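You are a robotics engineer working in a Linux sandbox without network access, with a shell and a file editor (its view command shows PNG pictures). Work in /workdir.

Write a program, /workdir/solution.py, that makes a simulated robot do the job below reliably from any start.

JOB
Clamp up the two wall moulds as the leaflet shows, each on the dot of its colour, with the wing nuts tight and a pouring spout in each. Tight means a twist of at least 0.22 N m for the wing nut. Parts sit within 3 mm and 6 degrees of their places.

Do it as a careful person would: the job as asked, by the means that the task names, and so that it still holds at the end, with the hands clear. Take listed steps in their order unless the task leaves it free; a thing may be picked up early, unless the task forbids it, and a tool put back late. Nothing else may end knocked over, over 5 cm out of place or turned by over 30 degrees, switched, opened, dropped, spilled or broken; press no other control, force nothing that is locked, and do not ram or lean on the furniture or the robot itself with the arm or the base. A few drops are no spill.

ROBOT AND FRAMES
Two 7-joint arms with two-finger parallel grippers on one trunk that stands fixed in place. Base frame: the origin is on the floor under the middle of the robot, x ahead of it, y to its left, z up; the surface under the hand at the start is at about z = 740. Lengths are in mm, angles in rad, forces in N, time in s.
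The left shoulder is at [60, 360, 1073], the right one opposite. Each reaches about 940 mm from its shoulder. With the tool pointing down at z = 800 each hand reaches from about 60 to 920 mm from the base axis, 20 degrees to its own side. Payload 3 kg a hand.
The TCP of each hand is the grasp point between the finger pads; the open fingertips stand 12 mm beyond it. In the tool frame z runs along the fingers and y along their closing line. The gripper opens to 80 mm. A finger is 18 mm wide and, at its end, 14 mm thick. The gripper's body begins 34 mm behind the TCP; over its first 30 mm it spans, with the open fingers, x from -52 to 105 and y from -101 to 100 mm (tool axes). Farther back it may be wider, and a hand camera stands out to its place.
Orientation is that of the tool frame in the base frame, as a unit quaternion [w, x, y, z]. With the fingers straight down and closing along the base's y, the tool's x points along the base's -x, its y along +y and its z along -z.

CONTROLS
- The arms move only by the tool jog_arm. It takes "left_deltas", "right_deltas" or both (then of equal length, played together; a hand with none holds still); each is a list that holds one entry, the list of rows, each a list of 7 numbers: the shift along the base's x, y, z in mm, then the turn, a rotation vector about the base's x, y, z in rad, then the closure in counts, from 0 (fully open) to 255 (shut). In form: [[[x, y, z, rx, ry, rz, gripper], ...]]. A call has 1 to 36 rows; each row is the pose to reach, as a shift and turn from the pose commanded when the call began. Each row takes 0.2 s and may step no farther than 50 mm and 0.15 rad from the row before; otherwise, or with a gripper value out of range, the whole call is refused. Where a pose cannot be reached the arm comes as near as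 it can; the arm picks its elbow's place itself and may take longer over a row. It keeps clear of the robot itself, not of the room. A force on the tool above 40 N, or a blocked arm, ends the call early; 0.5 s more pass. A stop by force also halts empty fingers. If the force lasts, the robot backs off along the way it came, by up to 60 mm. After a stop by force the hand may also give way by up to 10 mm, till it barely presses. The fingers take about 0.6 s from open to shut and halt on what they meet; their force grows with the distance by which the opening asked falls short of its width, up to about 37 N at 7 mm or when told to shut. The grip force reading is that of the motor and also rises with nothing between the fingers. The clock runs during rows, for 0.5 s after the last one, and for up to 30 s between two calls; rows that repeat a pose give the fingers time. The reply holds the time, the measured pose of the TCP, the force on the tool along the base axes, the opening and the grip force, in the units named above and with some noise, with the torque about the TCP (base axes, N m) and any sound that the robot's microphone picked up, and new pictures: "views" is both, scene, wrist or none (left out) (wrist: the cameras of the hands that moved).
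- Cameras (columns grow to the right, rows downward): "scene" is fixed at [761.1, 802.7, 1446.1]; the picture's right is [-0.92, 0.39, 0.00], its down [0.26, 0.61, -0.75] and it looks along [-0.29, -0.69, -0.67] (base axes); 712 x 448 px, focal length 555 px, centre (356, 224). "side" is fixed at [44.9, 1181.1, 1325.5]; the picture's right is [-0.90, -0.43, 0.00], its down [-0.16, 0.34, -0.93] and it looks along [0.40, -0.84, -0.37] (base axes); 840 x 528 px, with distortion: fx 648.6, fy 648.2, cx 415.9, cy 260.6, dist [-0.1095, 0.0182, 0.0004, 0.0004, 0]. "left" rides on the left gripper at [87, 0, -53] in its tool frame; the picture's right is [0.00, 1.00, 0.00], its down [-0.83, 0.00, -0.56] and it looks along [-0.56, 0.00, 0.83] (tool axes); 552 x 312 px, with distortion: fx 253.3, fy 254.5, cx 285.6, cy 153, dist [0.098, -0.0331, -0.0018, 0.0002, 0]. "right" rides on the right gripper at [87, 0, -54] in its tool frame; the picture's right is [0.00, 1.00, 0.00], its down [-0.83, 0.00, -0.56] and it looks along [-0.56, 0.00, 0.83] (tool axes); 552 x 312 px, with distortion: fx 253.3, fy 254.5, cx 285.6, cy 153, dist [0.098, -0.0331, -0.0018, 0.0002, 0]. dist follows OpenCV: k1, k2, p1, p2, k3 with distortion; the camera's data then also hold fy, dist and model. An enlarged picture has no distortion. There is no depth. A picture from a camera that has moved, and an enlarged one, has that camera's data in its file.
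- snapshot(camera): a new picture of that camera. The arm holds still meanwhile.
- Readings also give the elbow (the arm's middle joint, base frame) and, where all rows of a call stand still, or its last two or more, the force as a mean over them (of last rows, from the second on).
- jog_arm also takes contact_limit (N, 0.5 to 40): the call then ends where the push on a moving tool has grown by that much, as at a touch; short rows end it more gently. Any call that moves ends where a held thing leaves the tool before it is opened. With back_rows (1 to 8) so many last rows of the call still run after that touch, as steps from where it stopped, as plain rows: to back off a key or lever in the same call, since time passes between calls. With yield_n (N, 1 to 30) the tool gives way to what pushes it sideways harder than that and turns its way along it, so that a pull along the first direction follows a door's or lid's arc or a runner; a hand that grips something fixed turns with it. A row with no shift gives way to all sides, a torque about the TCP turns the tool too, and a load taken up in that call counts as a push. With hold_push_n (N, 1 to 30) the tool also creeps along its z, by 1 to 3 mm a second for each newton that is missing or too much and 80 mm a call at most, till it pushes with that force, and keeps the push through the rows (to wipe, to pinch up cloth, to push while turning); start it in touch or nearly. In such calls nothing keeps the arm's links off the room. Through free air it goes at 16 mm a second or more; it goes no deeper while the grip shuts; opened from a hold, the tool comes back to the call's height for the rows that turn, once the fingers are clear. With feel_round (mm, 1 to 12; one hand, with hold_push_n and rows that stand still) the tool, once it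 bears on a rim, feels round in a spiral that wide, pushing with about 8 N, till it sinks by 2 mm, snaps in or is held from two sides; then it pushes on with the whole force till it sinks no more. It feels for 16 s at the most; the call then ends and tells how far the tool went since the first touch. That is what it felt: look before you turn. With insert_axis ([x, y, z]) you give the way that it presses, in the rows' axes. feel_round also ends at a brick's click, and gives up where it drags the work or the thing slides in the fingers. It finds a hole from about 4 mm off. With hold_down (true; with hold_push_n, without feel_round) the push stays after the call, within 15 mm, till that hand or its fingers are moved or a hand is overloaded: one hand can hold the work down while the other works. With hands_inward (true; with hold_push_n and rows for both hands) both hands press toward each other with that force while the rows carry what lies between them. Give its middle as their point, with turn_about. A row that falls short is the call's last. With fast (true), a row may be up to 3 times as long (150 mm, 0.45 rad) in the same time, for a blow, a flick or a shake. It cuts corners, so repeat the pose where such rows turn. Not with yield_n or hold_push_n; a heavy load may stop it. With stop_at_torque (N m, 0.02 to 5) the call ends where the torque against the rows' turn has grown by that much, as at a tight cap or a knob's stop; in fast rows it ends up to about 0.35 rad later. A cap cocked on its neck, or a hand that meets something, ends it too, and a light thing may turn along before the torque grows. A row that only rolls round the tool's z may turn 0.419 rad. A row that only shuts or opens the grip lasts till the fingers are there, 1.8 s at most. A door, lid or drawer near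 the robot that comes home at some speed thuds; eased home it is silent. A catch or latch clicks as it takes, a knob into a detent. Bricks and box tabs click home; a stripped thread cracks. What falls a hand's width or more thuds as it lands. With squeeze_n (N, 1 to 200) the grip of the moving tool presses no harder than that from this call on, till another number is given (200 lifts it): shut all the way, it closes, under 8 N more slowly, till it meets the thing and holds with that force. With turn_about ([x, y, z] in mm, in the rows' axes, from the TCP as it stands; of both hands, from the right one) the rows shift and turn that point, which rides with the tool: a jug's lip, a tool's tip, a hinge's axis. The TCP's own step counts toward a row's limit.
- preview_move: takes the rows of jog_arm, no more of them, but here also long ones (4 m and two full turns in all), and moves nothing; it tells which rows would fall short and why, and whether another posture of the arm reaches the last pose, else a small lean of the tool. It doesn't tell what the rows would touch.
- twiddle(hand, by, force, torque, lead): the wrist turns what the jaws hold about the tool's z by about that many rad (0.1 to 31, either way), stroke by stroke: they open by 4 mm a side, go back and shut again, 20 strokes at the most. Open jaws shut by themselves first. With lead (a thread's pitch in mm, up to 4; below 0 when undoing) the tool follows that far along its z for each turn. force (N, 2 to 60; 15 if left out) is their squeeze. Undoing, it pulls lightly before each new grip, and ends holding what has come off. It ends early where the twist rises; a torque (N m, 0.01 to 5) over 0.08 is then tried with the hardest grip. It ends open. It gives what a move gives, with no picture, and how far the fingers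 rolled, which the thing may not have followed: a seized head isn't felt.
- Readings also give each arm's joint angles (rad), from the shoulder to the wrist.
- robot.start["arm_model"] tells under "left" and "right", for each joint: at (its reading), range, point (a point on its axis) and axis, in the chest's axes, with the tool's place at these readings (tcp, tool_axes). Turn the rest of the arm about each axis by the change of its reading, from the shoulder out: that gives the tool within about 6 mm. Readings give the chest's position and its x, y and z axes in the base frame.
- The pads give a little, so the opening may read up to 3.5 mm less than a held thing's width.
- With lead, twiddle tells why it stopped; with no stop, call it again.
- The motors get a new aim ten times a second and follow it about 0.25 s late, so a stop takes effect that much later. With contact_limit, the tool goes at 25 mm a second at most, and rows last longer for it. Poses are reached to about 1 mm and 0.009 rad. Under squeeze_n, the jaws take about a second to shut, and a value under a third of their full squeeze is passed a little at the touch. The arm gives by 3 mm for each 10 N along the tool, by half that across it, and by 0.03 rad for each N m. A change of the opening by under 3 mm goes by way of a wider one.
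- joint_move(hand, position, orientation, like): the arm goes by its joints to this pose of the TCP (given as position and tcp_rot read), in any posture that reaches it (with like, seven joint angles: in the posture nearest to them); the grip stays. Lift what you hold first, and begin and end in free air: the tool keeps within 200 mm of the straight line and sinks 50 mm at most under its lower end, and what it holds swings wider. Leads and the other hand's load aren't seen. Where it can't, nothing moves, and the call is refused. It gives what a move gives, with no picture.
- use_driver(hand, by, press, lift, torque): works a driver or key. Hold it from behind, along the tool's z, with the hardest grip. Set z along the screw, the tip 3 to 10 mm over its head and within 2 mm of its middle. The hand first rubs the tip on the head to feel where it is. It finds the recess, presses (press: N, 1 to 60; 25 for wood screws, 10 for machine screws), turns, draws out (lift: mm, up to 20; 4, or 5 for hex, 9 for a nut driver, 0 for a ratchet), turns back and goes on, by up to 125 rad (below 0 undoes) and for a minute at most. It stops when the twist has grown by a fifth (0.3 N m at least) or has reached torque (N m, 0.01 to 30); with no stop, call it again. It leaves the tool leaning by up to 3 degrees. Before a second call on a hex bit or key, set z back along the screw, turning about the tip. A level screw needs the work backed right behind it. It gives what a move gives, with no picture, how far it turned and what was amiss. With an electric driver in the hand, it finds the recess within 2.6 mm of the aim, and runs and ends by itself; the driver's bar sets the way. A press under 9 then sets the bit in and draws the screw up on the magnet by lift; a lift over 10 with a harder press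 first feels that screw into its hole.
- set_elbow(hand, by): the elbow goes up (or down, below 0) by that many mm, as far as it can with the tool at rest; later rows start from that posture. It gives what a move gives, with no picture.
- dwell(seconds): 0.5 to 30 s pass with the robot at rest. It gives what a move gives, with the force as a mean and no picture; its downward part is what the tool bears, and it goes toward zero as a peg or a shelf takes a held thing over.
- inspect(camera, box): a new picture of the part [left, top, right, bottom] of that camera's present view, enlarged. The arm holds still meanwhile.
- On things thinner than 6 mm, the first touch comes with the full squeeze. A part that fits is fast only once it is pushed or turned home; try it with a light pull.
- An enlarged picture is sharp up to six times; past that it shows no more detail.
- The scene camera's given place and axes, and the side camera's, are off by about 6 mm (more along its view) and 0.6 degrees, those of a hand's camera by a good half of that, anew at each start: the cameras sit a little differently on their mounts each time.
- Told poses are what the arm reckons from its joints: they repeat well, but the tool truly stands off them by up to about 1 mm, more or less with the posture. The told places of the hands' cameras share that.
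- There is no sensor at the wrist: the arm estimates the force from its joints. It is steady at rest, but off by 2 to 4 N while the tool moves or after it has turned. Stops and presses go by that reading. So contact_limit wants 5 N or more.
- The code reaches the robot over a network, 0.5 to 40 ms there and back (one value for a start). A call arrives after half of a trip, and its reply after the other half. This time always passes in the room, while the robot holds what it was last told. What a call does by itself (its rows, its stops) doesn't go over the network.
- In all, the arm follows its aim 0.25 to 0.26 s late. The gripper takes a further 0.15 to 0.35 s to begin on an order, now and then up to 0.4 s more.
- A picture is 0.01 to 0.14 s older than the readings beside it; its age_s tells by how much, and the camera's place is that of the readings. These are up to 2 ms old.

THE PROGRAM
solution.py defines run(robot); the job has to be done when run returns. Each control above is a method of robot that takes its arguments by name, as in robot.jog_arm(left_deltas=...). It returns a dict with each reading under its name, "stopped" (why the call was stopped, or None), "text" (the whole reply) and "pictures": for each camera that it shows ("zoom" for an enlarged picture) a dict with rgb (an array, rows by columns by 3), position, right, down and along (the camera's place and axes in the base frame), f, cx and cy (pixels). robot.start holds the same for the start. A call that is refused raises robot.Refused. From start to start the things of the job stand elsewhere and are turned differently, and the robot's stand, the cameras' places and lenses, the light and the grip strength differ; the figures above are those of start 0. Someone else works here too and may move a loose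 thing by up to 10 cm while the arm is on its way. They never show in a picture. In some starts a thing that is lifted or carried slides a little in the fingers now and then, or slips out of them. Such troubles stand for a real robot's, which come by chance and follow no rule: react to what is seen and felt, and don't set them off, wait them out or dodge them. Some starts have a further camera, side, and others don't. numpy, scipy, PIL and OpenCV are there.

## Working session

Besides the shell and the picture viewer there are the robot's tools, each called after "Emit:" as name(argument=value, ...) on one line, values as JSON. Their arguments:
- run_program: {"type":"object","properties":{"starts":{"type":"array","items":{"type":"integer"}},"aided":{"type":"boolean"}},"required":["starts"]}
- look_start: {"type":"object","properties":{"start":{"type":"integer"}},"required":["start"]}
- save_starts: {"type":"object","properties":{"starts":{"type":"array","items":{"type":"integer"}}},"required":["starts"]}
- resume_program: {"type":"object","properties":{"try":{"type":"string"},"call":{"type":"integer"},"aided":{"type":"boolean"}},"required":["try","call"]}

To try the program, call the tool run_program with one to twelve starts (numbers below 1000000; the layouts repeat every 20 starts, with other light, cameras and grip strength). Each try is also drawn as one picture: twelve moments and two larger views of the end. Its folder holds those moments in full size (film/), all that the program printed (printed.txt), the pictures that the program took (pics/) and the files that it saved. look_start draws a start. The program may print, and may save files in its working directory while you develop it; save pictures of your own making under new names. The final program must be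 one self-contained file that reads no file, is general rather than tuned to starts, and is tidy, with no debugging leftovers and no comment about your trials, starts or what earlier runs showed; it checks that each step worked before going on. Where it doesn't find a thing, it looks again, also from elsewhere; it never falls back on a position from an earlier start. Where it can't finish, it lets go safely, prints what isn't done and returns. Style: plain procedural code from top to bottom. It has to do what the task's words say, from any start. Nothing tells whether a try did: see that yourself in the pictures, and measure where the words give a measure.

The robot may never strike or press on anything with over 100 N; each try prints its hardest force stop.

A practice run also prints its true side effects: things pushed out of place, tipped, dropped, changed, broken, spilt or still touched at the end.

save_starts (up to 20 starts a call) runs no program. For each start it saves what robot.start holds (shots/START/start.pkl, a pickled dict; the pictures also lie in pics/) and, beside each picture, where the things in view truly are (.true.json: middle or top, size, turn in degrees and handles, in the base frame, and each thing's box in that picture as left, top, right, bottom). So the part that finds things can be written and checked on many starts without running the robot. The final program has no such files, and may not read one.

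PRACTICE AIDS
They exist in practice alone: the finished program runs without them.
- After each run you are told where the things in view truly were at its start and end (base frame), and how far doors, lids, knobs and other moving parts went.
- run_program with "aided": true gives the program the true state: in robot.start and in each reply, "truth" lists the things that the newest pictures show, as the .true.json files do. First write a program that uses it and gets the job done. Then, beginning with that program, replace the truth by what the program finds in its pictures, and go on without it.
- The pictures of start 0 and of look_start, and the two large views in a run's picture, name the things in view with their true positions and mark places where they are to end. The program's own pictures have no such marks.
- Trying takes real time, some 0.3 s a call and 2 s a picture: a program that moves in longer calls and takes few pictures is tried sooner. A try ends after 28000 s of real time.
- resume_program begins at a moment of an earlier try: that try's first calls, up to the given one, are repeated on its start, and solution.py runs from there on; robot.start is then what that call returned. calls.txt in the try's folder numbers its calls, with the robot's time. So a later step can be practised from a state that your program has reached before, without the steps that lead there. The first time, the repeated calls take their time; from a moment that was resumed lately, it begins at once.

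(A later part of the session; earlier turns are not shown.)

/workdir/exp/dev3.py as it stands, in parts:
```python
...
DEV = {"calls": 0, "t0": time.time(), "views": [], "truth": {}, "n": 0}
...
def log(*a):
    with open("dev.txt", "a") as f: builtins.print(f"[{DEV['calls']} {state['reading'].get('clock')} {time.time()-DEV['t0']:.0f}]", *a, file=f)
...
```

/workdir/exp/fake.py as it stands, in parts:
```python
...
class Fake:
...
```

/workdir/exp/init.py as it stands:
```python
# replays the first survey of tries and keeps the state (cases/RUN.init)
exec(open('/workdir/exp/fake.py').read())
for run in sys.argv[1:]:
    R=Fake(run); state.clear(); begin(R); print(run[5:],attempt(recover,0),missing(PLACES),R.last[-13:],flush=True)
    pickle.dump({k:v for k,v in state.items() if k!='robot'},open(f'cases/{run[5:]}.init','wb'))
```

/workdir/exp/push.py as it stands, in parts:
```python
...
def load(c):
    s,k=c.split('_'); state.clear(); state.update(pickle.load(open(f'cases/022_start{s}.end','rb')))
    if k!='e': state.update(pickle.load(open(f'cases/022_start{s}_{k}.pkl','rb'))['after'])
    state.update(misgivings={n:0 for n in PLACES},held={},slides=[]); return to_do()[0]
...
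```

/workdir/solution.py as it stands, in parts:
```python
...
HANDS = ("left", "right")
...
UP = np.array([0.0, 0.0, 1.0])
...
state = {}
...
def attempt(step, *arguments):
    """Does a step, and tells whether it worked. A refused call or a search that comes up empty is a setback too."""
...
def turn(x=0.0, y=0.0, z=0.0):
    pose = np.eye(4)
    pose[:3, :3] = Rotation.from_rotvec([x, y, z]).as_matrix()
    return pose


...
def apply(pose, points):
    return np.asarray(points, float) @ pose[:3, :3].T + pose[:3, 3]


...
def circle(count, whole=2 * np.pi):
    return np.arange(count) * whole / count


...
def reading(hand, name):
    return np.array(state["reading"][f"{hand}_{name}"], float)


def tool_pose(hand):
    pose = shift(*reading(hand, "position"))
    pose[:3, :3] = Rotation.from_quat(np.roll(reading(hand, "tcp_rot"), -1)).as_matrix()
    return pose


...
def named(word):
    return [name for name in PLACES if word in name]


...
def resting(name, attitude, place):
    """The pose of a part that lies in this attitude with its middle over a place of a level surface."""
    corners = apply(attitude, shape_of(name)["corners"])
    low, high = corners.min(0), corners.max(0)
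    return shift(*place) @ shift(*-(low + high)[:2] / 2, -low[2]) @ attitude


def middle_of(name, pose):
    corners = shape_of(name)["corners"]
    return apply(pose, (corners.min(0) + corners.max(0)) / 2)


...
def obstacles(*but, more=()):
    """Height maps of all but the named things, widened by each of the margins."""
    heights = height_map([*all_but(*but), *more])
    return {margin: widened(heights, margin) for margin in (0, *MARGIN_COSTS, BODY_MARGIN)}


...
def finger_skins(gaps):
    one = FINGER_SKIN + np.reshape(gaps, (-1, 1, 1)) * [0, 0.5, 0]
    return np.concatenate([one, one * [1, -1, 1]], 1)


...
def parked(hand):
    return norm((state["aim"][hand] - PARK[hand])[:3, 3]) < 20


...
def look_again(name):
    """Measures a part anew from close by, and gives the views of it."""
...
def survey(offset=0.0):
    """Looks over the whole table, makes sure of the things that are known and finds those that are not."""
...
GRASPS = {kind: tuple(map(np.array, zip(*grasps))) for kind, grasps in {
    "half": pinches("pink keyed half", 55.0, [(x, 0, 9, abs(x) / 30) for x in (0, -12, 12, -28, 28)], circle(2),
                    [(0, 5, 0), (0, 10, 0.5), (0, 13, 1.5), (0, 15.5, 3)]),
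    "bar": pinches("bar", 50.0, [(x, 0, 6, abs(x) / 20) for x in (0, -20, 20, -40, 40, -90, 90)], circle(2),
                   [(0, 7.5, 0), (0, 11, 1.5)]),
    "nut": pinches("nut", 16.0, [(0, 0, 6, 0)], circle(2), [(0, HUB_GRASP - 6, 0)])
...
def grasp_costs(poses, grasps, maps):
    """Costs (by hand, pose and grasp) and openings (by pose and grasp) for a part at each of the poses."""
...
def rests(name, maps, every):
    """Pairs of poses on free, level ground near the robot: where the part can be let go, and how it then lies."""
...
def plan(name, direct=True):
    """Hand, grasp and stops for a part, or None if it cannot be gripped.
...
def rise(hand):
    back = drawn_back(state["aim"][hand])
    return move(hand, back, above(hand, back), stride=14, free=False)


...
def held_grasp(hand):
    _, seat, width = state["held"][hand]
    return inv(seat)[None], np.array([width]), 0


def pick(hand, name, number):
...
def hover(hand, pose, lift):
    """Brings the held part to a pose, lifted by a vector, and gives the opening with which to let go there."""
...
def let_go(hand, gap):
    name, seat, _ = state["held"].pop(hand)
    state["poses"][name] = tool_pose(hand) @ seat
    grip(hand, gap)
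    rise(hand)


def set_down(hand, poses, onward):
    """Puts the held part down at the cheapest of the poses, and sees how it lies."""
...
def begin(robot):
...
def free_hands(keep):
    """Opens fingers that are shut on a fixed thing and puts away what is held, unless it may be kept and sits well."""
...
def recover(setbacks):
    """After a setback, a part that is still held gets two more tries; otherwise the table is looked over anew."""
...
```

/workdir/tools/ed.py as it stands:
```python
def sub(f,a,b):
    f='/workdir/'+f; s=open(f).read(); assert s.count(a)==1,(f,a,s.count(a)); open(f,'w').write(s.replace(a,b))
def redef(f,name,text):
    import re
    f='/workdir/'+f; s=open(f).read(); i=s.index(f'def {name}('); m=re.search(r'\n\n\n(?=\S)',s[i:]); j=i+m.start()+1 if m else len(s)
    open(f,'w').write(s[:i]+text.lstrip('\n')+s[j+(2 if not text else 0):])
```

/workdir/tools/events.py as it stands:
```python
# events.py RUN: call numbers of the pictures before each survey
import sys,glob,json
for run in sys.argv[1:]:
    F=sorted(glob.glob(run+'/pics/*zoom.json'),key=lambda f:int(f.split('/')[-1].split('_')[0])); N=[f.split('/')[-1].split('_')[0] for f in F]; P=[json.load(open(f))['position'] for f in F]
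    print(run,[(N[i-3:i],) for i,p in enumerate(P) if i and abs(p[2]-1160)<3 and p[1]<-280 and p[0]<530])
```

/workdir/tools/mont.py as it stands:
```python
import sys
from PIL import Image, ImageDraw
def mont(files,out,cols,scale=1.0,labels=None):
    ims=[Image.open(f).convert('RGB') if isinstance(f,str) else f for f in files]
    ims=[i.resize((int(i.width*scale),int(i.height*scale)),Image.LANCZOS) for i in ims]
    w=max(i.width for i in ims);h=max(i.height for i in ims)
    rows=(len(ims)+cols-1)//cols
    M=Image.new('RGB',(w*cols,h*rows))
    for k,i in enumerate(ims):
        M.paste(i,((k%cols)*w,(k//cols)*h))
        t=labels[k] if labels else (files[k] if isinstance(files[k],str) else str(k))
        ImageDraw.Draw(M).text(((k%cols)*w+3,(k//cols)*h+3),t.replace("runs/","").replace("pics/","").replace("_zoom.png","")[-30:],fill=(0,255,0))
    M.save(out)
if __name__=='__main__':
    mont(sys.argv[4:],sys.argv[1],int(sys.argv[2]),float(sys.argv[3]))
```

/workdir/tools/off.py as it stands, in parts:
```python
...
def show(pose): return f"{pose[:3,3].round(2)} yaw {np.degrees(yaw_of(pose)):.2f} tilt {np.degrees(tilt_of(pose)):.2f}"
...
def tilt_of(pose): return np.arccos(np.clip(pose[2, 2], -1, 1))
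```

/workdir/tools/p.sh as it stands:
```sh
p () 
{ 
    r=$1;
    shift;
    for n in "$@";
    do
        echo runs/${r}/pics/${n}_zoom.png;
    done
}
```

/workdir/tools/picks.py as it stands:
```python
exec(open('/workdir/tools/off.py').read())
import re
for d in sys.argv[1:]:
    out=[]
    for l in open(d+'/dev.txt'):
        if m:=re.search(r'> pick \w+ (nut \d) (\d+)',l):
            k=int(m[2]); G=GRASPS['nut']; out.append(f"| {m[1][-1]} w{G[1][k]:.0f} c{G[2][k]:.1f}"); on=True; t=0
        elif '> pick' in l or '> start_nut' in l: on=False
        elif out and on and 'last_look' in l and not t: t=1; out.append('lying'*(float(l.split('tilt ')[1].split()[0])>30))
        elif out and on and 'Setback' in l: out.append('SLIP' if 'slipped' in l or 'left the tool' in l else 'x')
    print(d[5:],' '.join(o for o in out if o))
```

```bash
cd /workdir; export OMP_NUM_THREADS=1; python tools/picks.py runs/021* runs/022_start{6,14,18}; . tools/p.sh; python tools/mont.py view/h.png 6 0.42 $(p 023_start104 436 447 449 457 464 466 474 480 490 497 507 513 795 834 842 844 878 884 887 890 895 897 902 906 908 915 918 955 961 970)
```

```text
021_start10 | 1 w36 c0.0 | 1 w36 c0.0 x | 1 w16 c0.0 | 2 w16 c0.0 | 3 w16 c0.0
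021_start12 | 1 w16 c0.0 | 2 w16 c0.0 SLIP | 2 w35 c1.0 lying SLIP x | 2 w35 c1.0 lying SLIP | 2 w35 c1.0 lying | 2 w35 c1.2 lying SLIP | 2 w16 c0.0 | 3 w36 c0.0 | 3 w16 c0.0 | 3 w16 c0.0
021_start13 | 1 w35 c1.8 x | 1 w16 c0.0 | 1 w36 c0.0 x | 1 w16 c0.0 | 2 w16 c0.0 | 3 w36 c0.0 | 3 w16 c0.0
021_start14 | 1 w16 c0.0 | 2 w36 c0.0 | 2 w16 c0.0 | 3 w16 c0.0
021_start15 | 1 w16 c0.0 | 1 w16 c0.0 | 2 w16 c0.0 | 3 w16 c0.0 | 3 w16 c0.0
021_start16 | 1 w16 c0.0 | 2 w16 c0.0 | 3 w16 c0.0
021_start18 | 1 w16 c0.0 | 2 w3 c0.5 | 2 w36 c0.0 | 2 w16 c0.0 | 3 w16 c0.0
021_start19 | 1 w16 c0.0 | 2 w16 c0.0 | 3 w16 c0.0
021_start2 | 1 w16 c0.0 | 2 w16 c0.0 | 3 w16 c0.0 x x x | 3 w16 c0.0
021_start4 | 1 w35 c1.2 lying | 1 w16 c0.0 | 2 w16 c0.0 | 3 w16 c0.0
021_start5 | 3 w36 c0.2 | 1 w3 c0.5 x x | 1 w16 c0.0 | 2 w16 c0.0 x x x | 2 w16 c0.0 x x x | 2 w16 c0.0 | 3 w16 c0.0
021_start7 | 1 w16 c0.0 | 2 w16 c0.0 | 3 w3 c0.5 | 3 w16 c0.0
022_start6 
022_start14 
022_start18 
```

View /workdir/view/h.png

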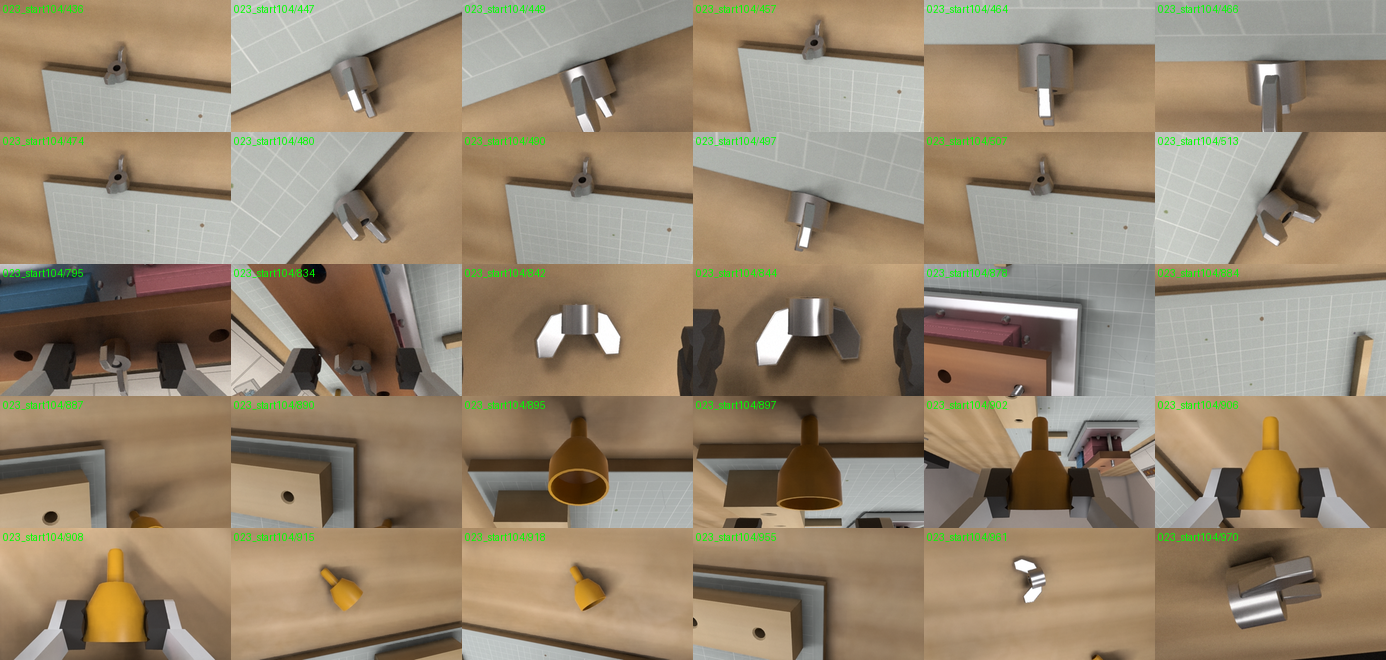

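```bash
cd /workdir; export OMP_NUM_THREADS=1; cat > /tmp/a.py <<'E'
exec(open('/workdir/tools/off.py').read())
for s in (104,106,108):
    state.clear(); state.update(pickle.load(open(f'cases/023_start{s}.init','rb')))
    for n in named('nut'):
        P=state['poses'][n]
        if P[2,2]<.9: print(s,n,show(P),'roll',np.arcsin(P[2,0]).round(2))
E
python /tmp/a.py
sed -i 's/^    DEV\["views"\].append(.*$//' exp/dev3.py
cat > exp/e12.py <<'E'

def load_state(robot):
    import glob
    begin(robot)
    for f in glob.glob("/workdir/cases/*.init"):
        S = pickle.load(open(f, "rb"))
        if all(abs(S["lens"][h]["f"] - state["lens"][h]["f"]) < 0.06 and abs(S["lens"][h]["cx"] - state["lens"][h]["cx"]) < 0.06 for h in HANDS):
            state.update({k: S[k] for k in ("poses", "mount", "cast", "calibrated")}); return log("loaded", f)
    recover(0)
RNG = np.random.default_rng()
_th = take_hold
def take_hold(hand, tool, width, squeeze=200):
    r = _th(hand, tool, width, DEV.get("sq", 200)); DEV["open"] = [float(reading(hand, "opening"))]; DEV["tipz"] = apply(tool_pose(hand), finger_skins(width)[0])[:, 2].min(); return r
def trial(name, k):
    P = state["poses"][name]; G = GRASPS["nut"]; roll = np.arcsin(P[2, 0])
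    if P[2, 2] > 0.9:
        DEV["sq"] = 200
        C = grasp_costs(P[None], G, obstacles(name))[0][:, 0]; T = P @ G[0]
        C = C + np.where((G[1] == 36) & (T[:, 2, 2] > -0.72), 0, 50); h, g = np.unravel_index(C.argmin(), C.shape); hand = HANDS[h]
        pick(hand, name, g)
        spot = middle_of(name, rests(name, obstacles(), False)[0, 0]) - [0, 0, 10]
        poses = np.array([resting(name, turn(z=y) @ turn(x=a), spot + [0, 0, 6]) for y in circle(8) for a in (1.6, -1.6, 0)])
        c = grasp_costs(poses, held_grasp(hand), obstacles())[0][h, :, 0] + 20 * poses[:, 2, 2] + RNG.random(len(poses)) * .5
        gap = hover(hand, poses[c.argmin()], 0 * UP); let_go(hand, gap); look_again(name)
        return
    hand, g, stops = plan(name); DEV["sq"] = DEV["next"][0]; DEV["next"] = np.roll(DEV["next"], -int(G[1][g] == 35)).tolist(); DEV["open"] = []
    tag = f"T tilt {np.degrees(tilt_of(P)):.0f} roll {roll:.2f} w{G[1][g]:.0f} c{G[2][g]:.1f} pitch {180 - np.degrees(tilt_of(P @ G[0][g])):.0f} sq {DEV['sq']}"
    try:
        pick(hand, name, g); DEV["open"].append(float(reading(hand, "opening")))
        tag += f" skew {np.arccos(abs(state['held'][hand][1][1, 0])):.2f}"
        set_down(hand, *stops); log("RESULT", tag, DEV["open"], "ok", f"{np.degrees(tilt_of(state['poses'][name])):.0f}")
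    except Trouble as e:
        log("RESULT", tag, DEV["open"], str(e)[:50]); state["poses"].setdefault(name, P); raise
def back(name):
    free_hands(False)
    for h in HANDS:
        if not parked(h): rise(h)
    if name not in state["poses"] or not attempt(look_again, name): survey()
def run(robot):
    load_state(robot); DEV["next"] = RNG.permutation([4, 8, 16]).tolist()
    name = min(named("nut"), key=lambda n: state["poses"][n][2, 2]); attempt(look_again, name)
    for k in range(60):
        if state["reading"]["clock"] > 900: break
        if not attempt(trial, name, k): attempt(back, name)
def print(*a): log("PRINT", *a)
E
cat src/*.py exp/dev3.py exp/e12.py > solution.py; python -c "import solution"
```

```text
104 nut 2 [ 498.06 -306.9   748.29] yaw -98.34 tilt 91.67 roll -0.36
106 nut 3 [ 572.94 -352.48  752.86] yaw -3.31 tilt 124.90 roll 0.0
108 nut 3 [485.88   6.65 752.86] yaw -89.69 tilt 124.90 roll -0.0
```

Emit:
run_program(starts=[104,106,108], aided=true)

```text
start 104: the program ran to its end; ended at 906 s after 459 calls; force stops 0; side effects: none; picture: runs/024_start104/film.png
truly, at the start (base frame, mm): clamp plate middle [695.0, -55.0, 787.0], turned -90.0 degrees; keyed mould half middle [461.0, 78.0, 757.0], turned 65.0 degrees; holed mould half middle [670.0, 298.0, 757.0], turned 59.0 degrees; pouring spout middle [578.0, 304.0, 763.0], turned 134.0 degrees; keyed mould half middle [694.0, -274.0, 762.0], turned 16.0 degrees; holed mould half middle [588.0, -417.0, 755.0], turned 90.0 degrees; pouring spout middle [788.0, 97.0, 774.0], turned 36.0 degrees; clamp bar middle [590.0, -55.0, 769.0], turned -90.0 degrees; wing nut middle [694.0, -412.0, 750.0], turned 63.0 degrees; wing nut middle [488.0, -306.0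, 748.0], turned 81.0 degrees; wing nut middle [521.0, -82.0, 761.0], turned 140.0 degrees; moulding work board middle [655.0, -55.0, 758.0], turned -90.0 degrees
truly, at the end (base frame, mm): clamp plate middle [695.0, -55.0, 787.0], turned -90.0 degrees; keyed mould half middle [461.0, 78.0, 757.0], turned 65.0 degrees; holed mould half middle [670.0, 298.0, 757.0], turned 59.0 degrees; pouring spout middle [578.0, 304.0, 763.0], turned 134.0 degrees; keyed mould half middle [694.0, -274.0, 762.0], turned 16.0 degrees; holed mould half middle [588.0, -417.0, 755.0], turned 90.0 degrees; pouring spout middle [788.0, 97.0, 774.0], turned 36.0 degrees; clamp bar middle [590.0, -55.0, 769.0], turned -90.0 degrees; wing nut middle [694.0, -412.0, 750.0], turned 63.0 degrees; wing nut middle [488.0, -306.0, 748.0], turned 81.0 degrees; wing nut middle [521.0, -82.0, 761.0], turned 140.0 degrees; red lead middle [621.0, 574.0, 742.0]; white lead middle [621.0, 608.0, 742.0]; yellow lead middle [669.0, 557.0, 742.0]; blue lead middle [669.0, 591.0, 742.0]; black lead middle [669.0, 625.0, 742.0]

start 106: the program ran to its end; ended at 918 s after 464 calls; force stops 0; side effects: none; picture: runs/024_start106/film.png
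truly, at the start (base frame, mm): clamp plate middle [745.0, -5.0, 787.0], turned -90.0 degrees; keyed mould half middle [508.0, 158.0, 751.0], turned 55.0 degrees; holed mould half middle [696.0, 344.0, 756.0], turned 8.0 degrees; pouring spout middle [611.0, 143.0, 774.0], turned -34.0 degrees; keyed mould half middle [722.0, -237.0, 762.0], turned -156.0 degrees; holed mould half middle [529.0, -97.0, 756.0], turned 125.0 degrees; pouring spout middle [807.0, 208.0, 774.0], turned -97.0 degrees; clamp bar middle [538.0, 34.0, 756.0], turned 4.0 degrees; wing nut middle [572.0, -361.0, 747.0], turned -3.0 degrees; wing nut middle [540.0, -265.0, 750.0], turned -89.0 degrees; wing nut middle [838.0, -250.0, 761.0], turned 142.0 degrees; moulding work board middle [705.0, -5.0, 758.0], turned -90.0 degrees
truly, at the end (base frame, mm): clamp plate middle [745.0, -5.0, 787.0], turned -90.0 degrees; keyed mould half middle [508.0, 158.0, 751.0], turned 55.0 degrees; holed mould half middle [696.0, 344.0, 756.0], turned 8.0 degrees; pouring spout middle [611.0, 143.0, 774.0], turned -34.0 degrees; keyed mould half middle [722.0, -237.0, 762.0], turned -156.0 degrees; holed mould half middle [529.0, -97.0, 756.0], turned 125.0 degrees; pouring spout middle [807.0, 208.0, 774.0], turned -97.0 degrees; clamp bar middle [538.0, 34.0, 756.0], turned 4.0 degrees; wing nut middle [572.0, -361.0, 747.0], turned -3.0 degrees; wing nut middle [540.0, -265.0, 750.0], turned -89.0 degrees; wing nut middle [640.0, -63.0, 761.0], turned 136.0 degrees; moulding work board middle [705.0, -5.0, 758.0], turned -90.0 degrees; yellow plug middle [441.0, 608.0, 746.0], turned -91.0 degrees; moulding leaflet middle [968.0, 44.0, 873.0], turned -90.0 degrees; red lead middle [671.0, 624.0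, 742.0]; white lead middle [671.0, 658.0, 742.0]

start 108: the program ran to its end; ended at 913 s after 379 calls; force stops 0; side effects: none; picture: runs/024_start108/film.png
truly, at the start (base frame, mm): clamp plate middle [695.0, -5.0, 787.0], turned -90.0 degrees; keyed mould half middle [700.0, 334.0, 760.0], turned -6.0 degrees; holed mould half middle [478.0, 213.0, 755.0], turned 90.0 degrees; pouring spout middle [786.0, 140.0, 774.0], turned 144.0 degrees; keyed mould half middle [652.0, -276.0, 762.0], turned -169.0 degrees; holed mould half middle [520.0, -389.0, 749.0], turned -121.0 degrees; pouring spout middle [653.0, 251.0, 774.0], turned -1.0 degrees; clamp bar middle [590.0, -5.0, 769.0], turned -90.0 degrees; wing nut middle [773.0, -64.0, 761.0], turned -127.0 degrees; wing nut middle [478.0, 7.0, 747.0], turned 91.0 degrees; wing nut middle [747.0, -349.0, 750.0], turned -48.0 degrees; moulding work board middle [655.0, -5.0, 758.0], turned -90.0 degrees
truly, at the end (base frame, mm): clamp plate middle [695.0, -5.0, 787.0], turned -90.0 degrees; keyed mould half middle [700.0, 334.0, 760.0], turned -6.0 degrees; holed mould half middle [478.0, 213.0, 755.0], turned 90.0 degrees; pouring spout middle [786.0, 140.0, 774.0], turned 144.0 degrees; keyed mould half middle [652.0, -276.0, 762.0], turned -169.0 degrees; holed mould half middle [520.0, -389.0, 749.0], turned -121.0 degrees; pouring spout middle [653.0, 251.0, 774.0], turned -1.0 degrees; clamp bar middle [590.0, -5.0, 769.0], turned -90.0 degrees; wing nut middle [491.0, -4.0, 760.0], turned 6.0 degrees; wing nut middle [475.0, 6.0, 748.0], turned 95.0 degrees; wing nut middle [747.0, -349.0, 750.0], turned -48.0 degrees; moulding work board middle [655.0, -5.0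, 758.0], turned -90.0 degrees
```

```bash
cd /workdir; for s in 104 106 108; do echo == $s; grep "RESULT\|PRINT\|loaded" runs/024_start$s/dev.txt | cut -d' ' -f4- | cut -c1-140 | uniq -c | head -8; done; head -12 runs/024_start104/dev.txt | cut -c1-150
```

```text
== 104
      1 loaded /workdir/cases/023_start103.init
      1 PRINT Setback: the nut 2 is not where it was left
      1 PRINT Setback: 'nut 2'
      1 PRINT Setback: the pink keyed half is not where it was left
      1 PRINT Setback: the blue keyed half is not where it was left
      1 PRINT Setback: the pink holed half is not where it was left
      1 PRINT Setback: the blue holed half is not where it was left
      1 PRINT Setback: the bar is not where it was left
== 106
      1 loaded /workdir/cases/023_start103.init
      1 PRINT Setback: the nut 2 is not where it was left
      1 PRINT Setback: 'nut 2'
      1 PRINT Setback: the pink keyed half is not where it was left
      1 PRINT Setback: the blue keyed half is not where it was left
      1 PRINT Setback: the pink holed half is not where it was left
      1 PRINT Setback: the blue holed half is not where it was left
      1 PRINT Setback: the bar is not where it was left
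== 108
      1 loaded /workdir/cases/023_start103.init
      1 PRINT Setback: the nut 2 is not where it was left
      1 PRINT Setback: 'nut 2'
      1 PRINT Setback: the pink keyed half is not where it was left
      1 PRINT Setback: the blue keyed half is not where it was left
      1 PRINT Setback: the pink holed half is not where it was left
      1 PRINT Setback: the blue holed half is not where it was left
      1 PRINT Setback: the bar is not where it was left
[0 0.0 0] loaded /workdir/cases/023_start103.init
[5 8.3 19] REJECT look_again nut 2 [ 685.2 -127.   755.8] yaw 122.4 tilt 70.1 q 0.14/435 ERR [172.3 -40.3  -1.8] -17.6 70.1
[5 8.3 19] PRINT Setback: the nut 2 is not where it was left
[5 8.3 19] PRINT Setback: 'nut 2'
[7 17.6 27]    reply: right hand out of reach, approached as far as the arm can: row 1
[16 27.5 40]    reply: right hand out of reach, approached as far as the arm can: row 1
[19 30.0 44]    reply: right hand out of reach, approached as far as the arm can: row 1
[22 32.7 52]    reply: right hand out of reach, approached as far as the arm can: row 1
[29 42.4 68] accept find_plate plate [690.4 -60.8 756.2] yaw -90.4 tilt 0.6 q 0.36/3846 ERR [-4.5 -5.4  5.2] -0.4 0.6
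[33 53.9 81]    reply: right hand out of reach, approached as far as the arm can: row 1
[35 56.0 86] accept refit_plate plate [690.8 -61.  753.7] yaw -89.6 tilt 0.4 q 0.42/2985 ERR [-4.3 -6.2  2.7] 0.4 0.4
[36 57.5 87]    reply: right hand out of reach, approached as far as the arm can: row 1
```

```bash
cd /workdir; export OMP_NUM_THREADS=1; rm -rf runs/024_start*/pics; cat > /tmp/e.py <<'E'
exec(open('/workdir/tools/ed.py').read())
s=open('exp/e12.py').read(); i=s.index('def load_state'); j=s.index('RNG =')
open('exp/load.py','w').write('''
def load_state(robot):
    import glob
    begin(robot)
    def diff(f): S = pickle.load(open(f, "rb")); return sum(np.abs(S["lens"][h]["rgb"].astype(float) - state["lens"][h]["rgb"]).mean() for h in HANDS)
    f = min(glob.glob("/workdir/cases/*.init"), key=diff); S = pickle.load(open(f, "rb")); log("loaded", f, diff(f)); assert diff(f) < 15
    state.update({k: S[k] for k in ("poses", "mount", "cast", "calibrated")})
''')
open('exp/e12.py','w').write(s[:i]+s[j:].replace('attempt(look_again, name)\n    for k','look_again(name)\n    for k'))
E
python /tmp/e.py; cat src/*.py exp/dev3.py exp/load.py exp/e12.py > solution.py; python - <<'E'
exec(open('/workdir/exp/fake.py').read())
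import solution,os
R=Fake('runs/023_start106'); os.chdir('/tmp'); solution.load_state(R); print(open('dev.txt').read()[-80:])
E
```

```text
[0 0.0 0] loaded /workdir/cases/023_start106.init 0.0
```

Emit:
run_program(starts=[104,106], aided=true)

```text
start 104: the program crashed; ended at 375 s after 170 calls; force stops 0; side effects: none; picture: runs/025_start104/film.png
truly, at the start (base frame, mm): clamp plate middle [695.0, -55.0, 787.0], turned -90.0 degrees; keyed mould half middle [461.0, 78.0, 757.0], turned 65.0 degrees; holed mould half middle [670.0, 298.0, 757.0], turned 59.0 degrees; pouring spout middle [578.0, 304.0, 763.0], turned 134.0 degrees; keyed mould half middle [694.0, -274.0, 762.0], turned 16.0 degrees; holed mould half middle [588.0, -417.0, 755.0], turned 90.0 degrees; pouring spout middle [788.0, 97.0, 774.0], turned 36.0 degrees; clamp bar middle [590.0, -55.0, 769.0], turned -90.0 degrees; wing nut middle [694.0, -412.0, 750.0], turned 63.0 degrees; wing nut middle [488.0, -306.0, 748.0], turned 81.0 degrees; wing nut middle [521.0, -82.0, 761.0], turned 140.0 degrees; moulding work board middle [655.0, -55.0, 758.0], turned -90.0 degrees
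truly, at the end (base frame, mm): clamp plate middle [695.0, -55.0, 787.0], turned -90.0 degrees; keyed mould half middle [461.0, 78.0, 757.0], turned 65.0 degrees; holed mould half middle [670.0, 298.0, 757.0], turned 59.0 degrees; pouring spout middle [578.0, 304.0, 763.0], turned 134.0 degrees; keyed mould half middle [694.0, -274.0, 762.0], turned 16.0 degrees; holed mould half middle [588.0, -417.0, 755.0], turned 90.0 degrees; pouring spout middle [788.0, 97.0, 774.0], turned 36.0 degrees; clamp bar middle [590.0, -55.0, 769.0], turned -90.0 degrees; wing nut middle [694.0, -412.0, 750.0], turned 63.0 degrees; wing nut middle [494.0, -309.0, 753.0], turned 24.0 degrees; wing nut middle [521.0, -82.0, 761.0], turned 140.0 degrees; red lead middle [621.0, 574.0, 742.0]; moulding work board middle [655.0, -55.0, 758.0], turned -90.0 degrees; white lead middle [621.0, 608.0, 742.0]; yellow lead middle [669.0, 557.0, 742.0]; blue lead middle [669.0, 591.0, 742.0]
Traceback (most recent call last):
  File "solution.py", line 1997, in run
    if not attempt(trial, name, k): attempt(back, name)
           ~~~~~~~^^^^^^^^^^^^^^^^
  File "solution.py", line 28, in attempt
    step(*arguments)
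    ~~~~^^^^^^^^^^^^
  File "solution.py", line 1979, in trial
    hand, g, stops = plan(name); DEV["sq"] = DEV["next"][0]; DEV["next"] = np.roll(DEV["next"], -int(G[1][g] == 35)).tolist(); DEV["open"] = []
    ^^^^^^^^^^^^^^
TypeError: cannot unpack non-iterable NoneType object

start 106: the program crashed; ended at 111 s after 41 calls; force stops 0; side effects: mould nut is still touched; picture: runs/025_start106/film.png
truly, at the start (base frame, mm): clamp plate middle [745.0, -5.0, 787.0], turned -90.0 degrees; keyed mould half middle [508.0, 158.0, 751.0], turned 55.0 degrees; holed mould half middle [696.0, 344.0, 756.0], turned 8.0 degrees; pouring spout middle [611.0, 143.0, 774.0], turned -34.0 degrees; keyed mould half middle [722.0, -237.0, 762.0], turned -156.0 degrees; holed mould half middle [529.0, -97.0, 756.0], turned 125.0 degrees; pouring spout middle [807.0, 208.0, 774.0], turned -97.0 degrees; clamp bar middle [538.0, 34.0, 756.0], turned 4.0 degrees; wing nut middle [572.0, -361.0, 747.0], turned -3.0 degrees; wing nut middle [540.0, -265.0, 750.0], turned -89.0 degrees; wing nut middle [838.0, -250.0, 761.0], turned 142.0 degrees; moulding work board middle [705.0, -5.0, 758.0], turned -90.0 degrees
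truly, at the end (base frame, mm): clamp plate middle [745.0, -5.0, 787.0], turned -90.0 degrees; keyed mould half middle [508.0, 158.0, 751.0], turned 55.0 degrees; holed mould half middle [696.0, 344.0, 756.0], turned 8.0 degrees; pouring spout middle [611.0, 143.0, 774.0], turned -34.0 degrees; keyed mould half middle [722.0, -237.0, 762.0], turned -156.0 degrees; holed mould half middle [529.0, -97.0, 756.0], turned 125.0 degrees; pouring spout middle [807.0, 208.0, 774.0], turned -97.0 degrees; clamp bar middle [538.0, 34.0, 756.0], turned 4.0 degrees; wing nut middle [424.0, -79.0, 843.0], turned 1.0 degrees; wing nut middle [540.0, -265.0, 750.0], turned -89.0 degrees; wing nut middle [838.0, -250.0, 761.0], turned 142.0 degrees; moulding work board middle [705.0, -5.0, 758.0], turned -90.0 degrees
Traceback (most recent call last):
  File "solution.py", line 1997, in run
    if not attempt(trial, name, k): attempt(back, name)
           ~~~~~~~^^^^^^^^^^^^^^^^
  File "solution.py", line 28, in attempt
    step(*arguments)
    ~~~~^^^^^^^^^^^^
  File "solution.py", line 1984, in trial
    set_down(hand, *stops); log("RESULT", tag, DEV["open"], "ok", f"{np.degrees(tilt_of(state['poses'][name])):.0f}")
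    ~~~~~~~~^^^^^^^^^^^^^^
TypeError: Value after * must be an iterable, not NoneType
```

```bash
cd /workdir; for s in 104 106; do echo == $s; grep "RESULT\|PRINT\|loaded" runs/025_start$s/dev.txt | cut -d' ' -f1,4- | cut -c1-140 | head -30; done
```

```text
== 104
[0 loaded /workdir/cases/023_start104.init 0.0
[15 RESULT T tilt 92 roll -0.36 w35 c1.2 pitch 13 sq 8 [33.9] the nut 2 has slipped from the fingers
[15 PRINT Setback: the nut 2 has slipped from the fingers
[26 PRINT Setback: the nut 2 is not where it was left
[84 PRINT Setback: 'nut 2'
[134 RESULT T tilt 92 roll -0.36 w35 c1.2 pitch 13 sq 16 [42.8] the fingers did not get hold of the nut 2
[134 PRINT Setback: the fingers did not get hold of the nut 2
[141 PRINT Setback: the nut 2 is not where it was left
== 106
[0 loaded /workdir/cases/023_start106.init 0.043714387464387466
[29 RESULT T tilt 125 roll -0.00 w36 c0.8 pitch 20 sq 4 skew 0.02 [35.5, 35.5] ok 92
```

```bash
cd /workdir; . tools/p.sh; grep -v reply runs/025_start106/dev.txt | cut -c1-130; ls runs/025_start106/pics/*zoom.png | tail -9 > /tmp/l; ls runs/025_start104/pics/*zoom.png | sed -n '3,5p' >> /tmp/l; ls runs/025_start104/pics/1[23]*zoom.png | tail -3 >> /tmp/l;  python tools/mont.py view/h.png 5 0.5 $(cat /tmp/l)
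```

```text
[0 0.0 0] loaded /workdir/cases/023_start106.init 0.043714387464387466
[5 7.1 10] accept look_again nut 3 [ 572.8 -352.4  752.6] yaw -3.3 tilt 124.9 q 0.77/519 ERR [ 0.4  0.4 -0.1] -0.3 -0.1
[8 29.2 50] accept last_look nut 3 [ 573.2 -353.2  752.7] yaw -3.7 tilt 124.4 q 0.81/210 ERR [ 0.7 -0.4  0.1] -0.7 -0.6
[10 31.5 53] accept last_look nut 3 [ 573.2 -353.2  752.6] yaw -3.4 tilt 124.7 q 0.78/244 ERR [ 0.7 -0.4 -0.1] -0.4 -0.3
[29 68.7 114] accept look_again nut 3 [423.4 -68.9 747.5] yaw 0.7 tilt 90.5 q 0.77/521 ERR [-0.5  0.1 -0.6] -0.3 0.5
[29 68.7 114] RESULT T tilt 125 roll -0.00 w36 c0.8 pitch 20 sq 4 skew 0.02 [35.5, 35.5] ok 92
[34 99.4 163] accept last_look nut 3 [423.5 -69.  745.4] yaw 0.8 tilt 90.7 q 0.69/255 ERR [-0.4  0.  -2.7] -0.2 0.7
[36 101.7 167] accept last_look nut 3 [423.8 -67.9 747.5] yaw 0.3 tilt 90.2 q 0.84/242 ERR [-0.2  1.1 -0.5] -0.7 0.2
```

View /workdir/view/h.png

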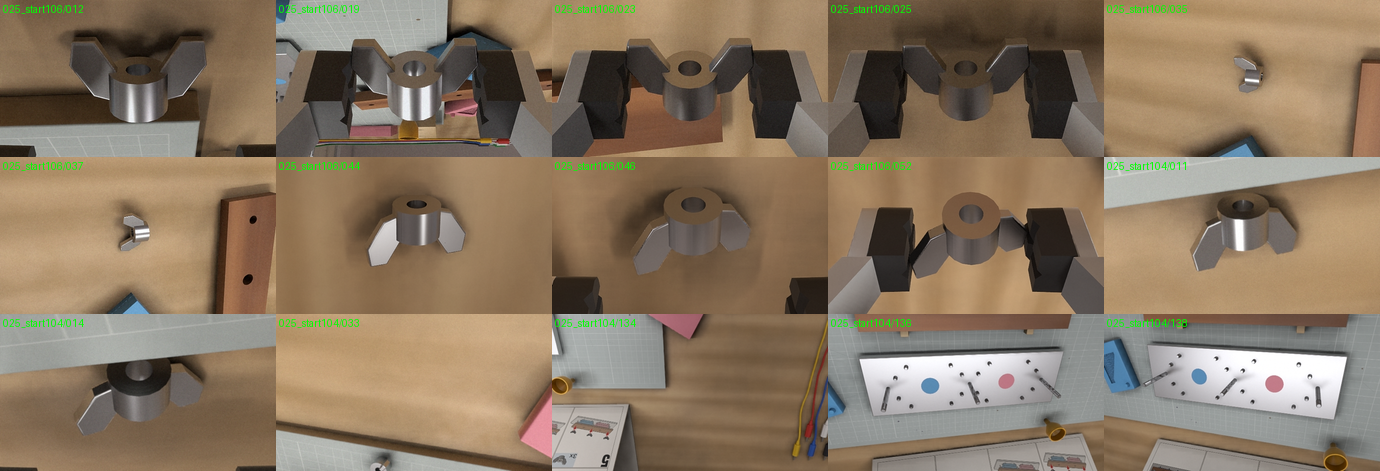

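```bash
cd /workdir; wc -l src/*.py
```

```text
   96 src/a_head.py
  138 src/b_arm.py
   69 src/c_shape.py
  119 src/d_parts.py
  193 src/e_vision.py
  149 src/f_room.py
  121 src/g_look.py
  278 src/h_find.py
  156 src/i_plan.py
  298 src/j_hands.py
  117 src/k_nuts.py
  173 src/z_run.py
 1907 total
```

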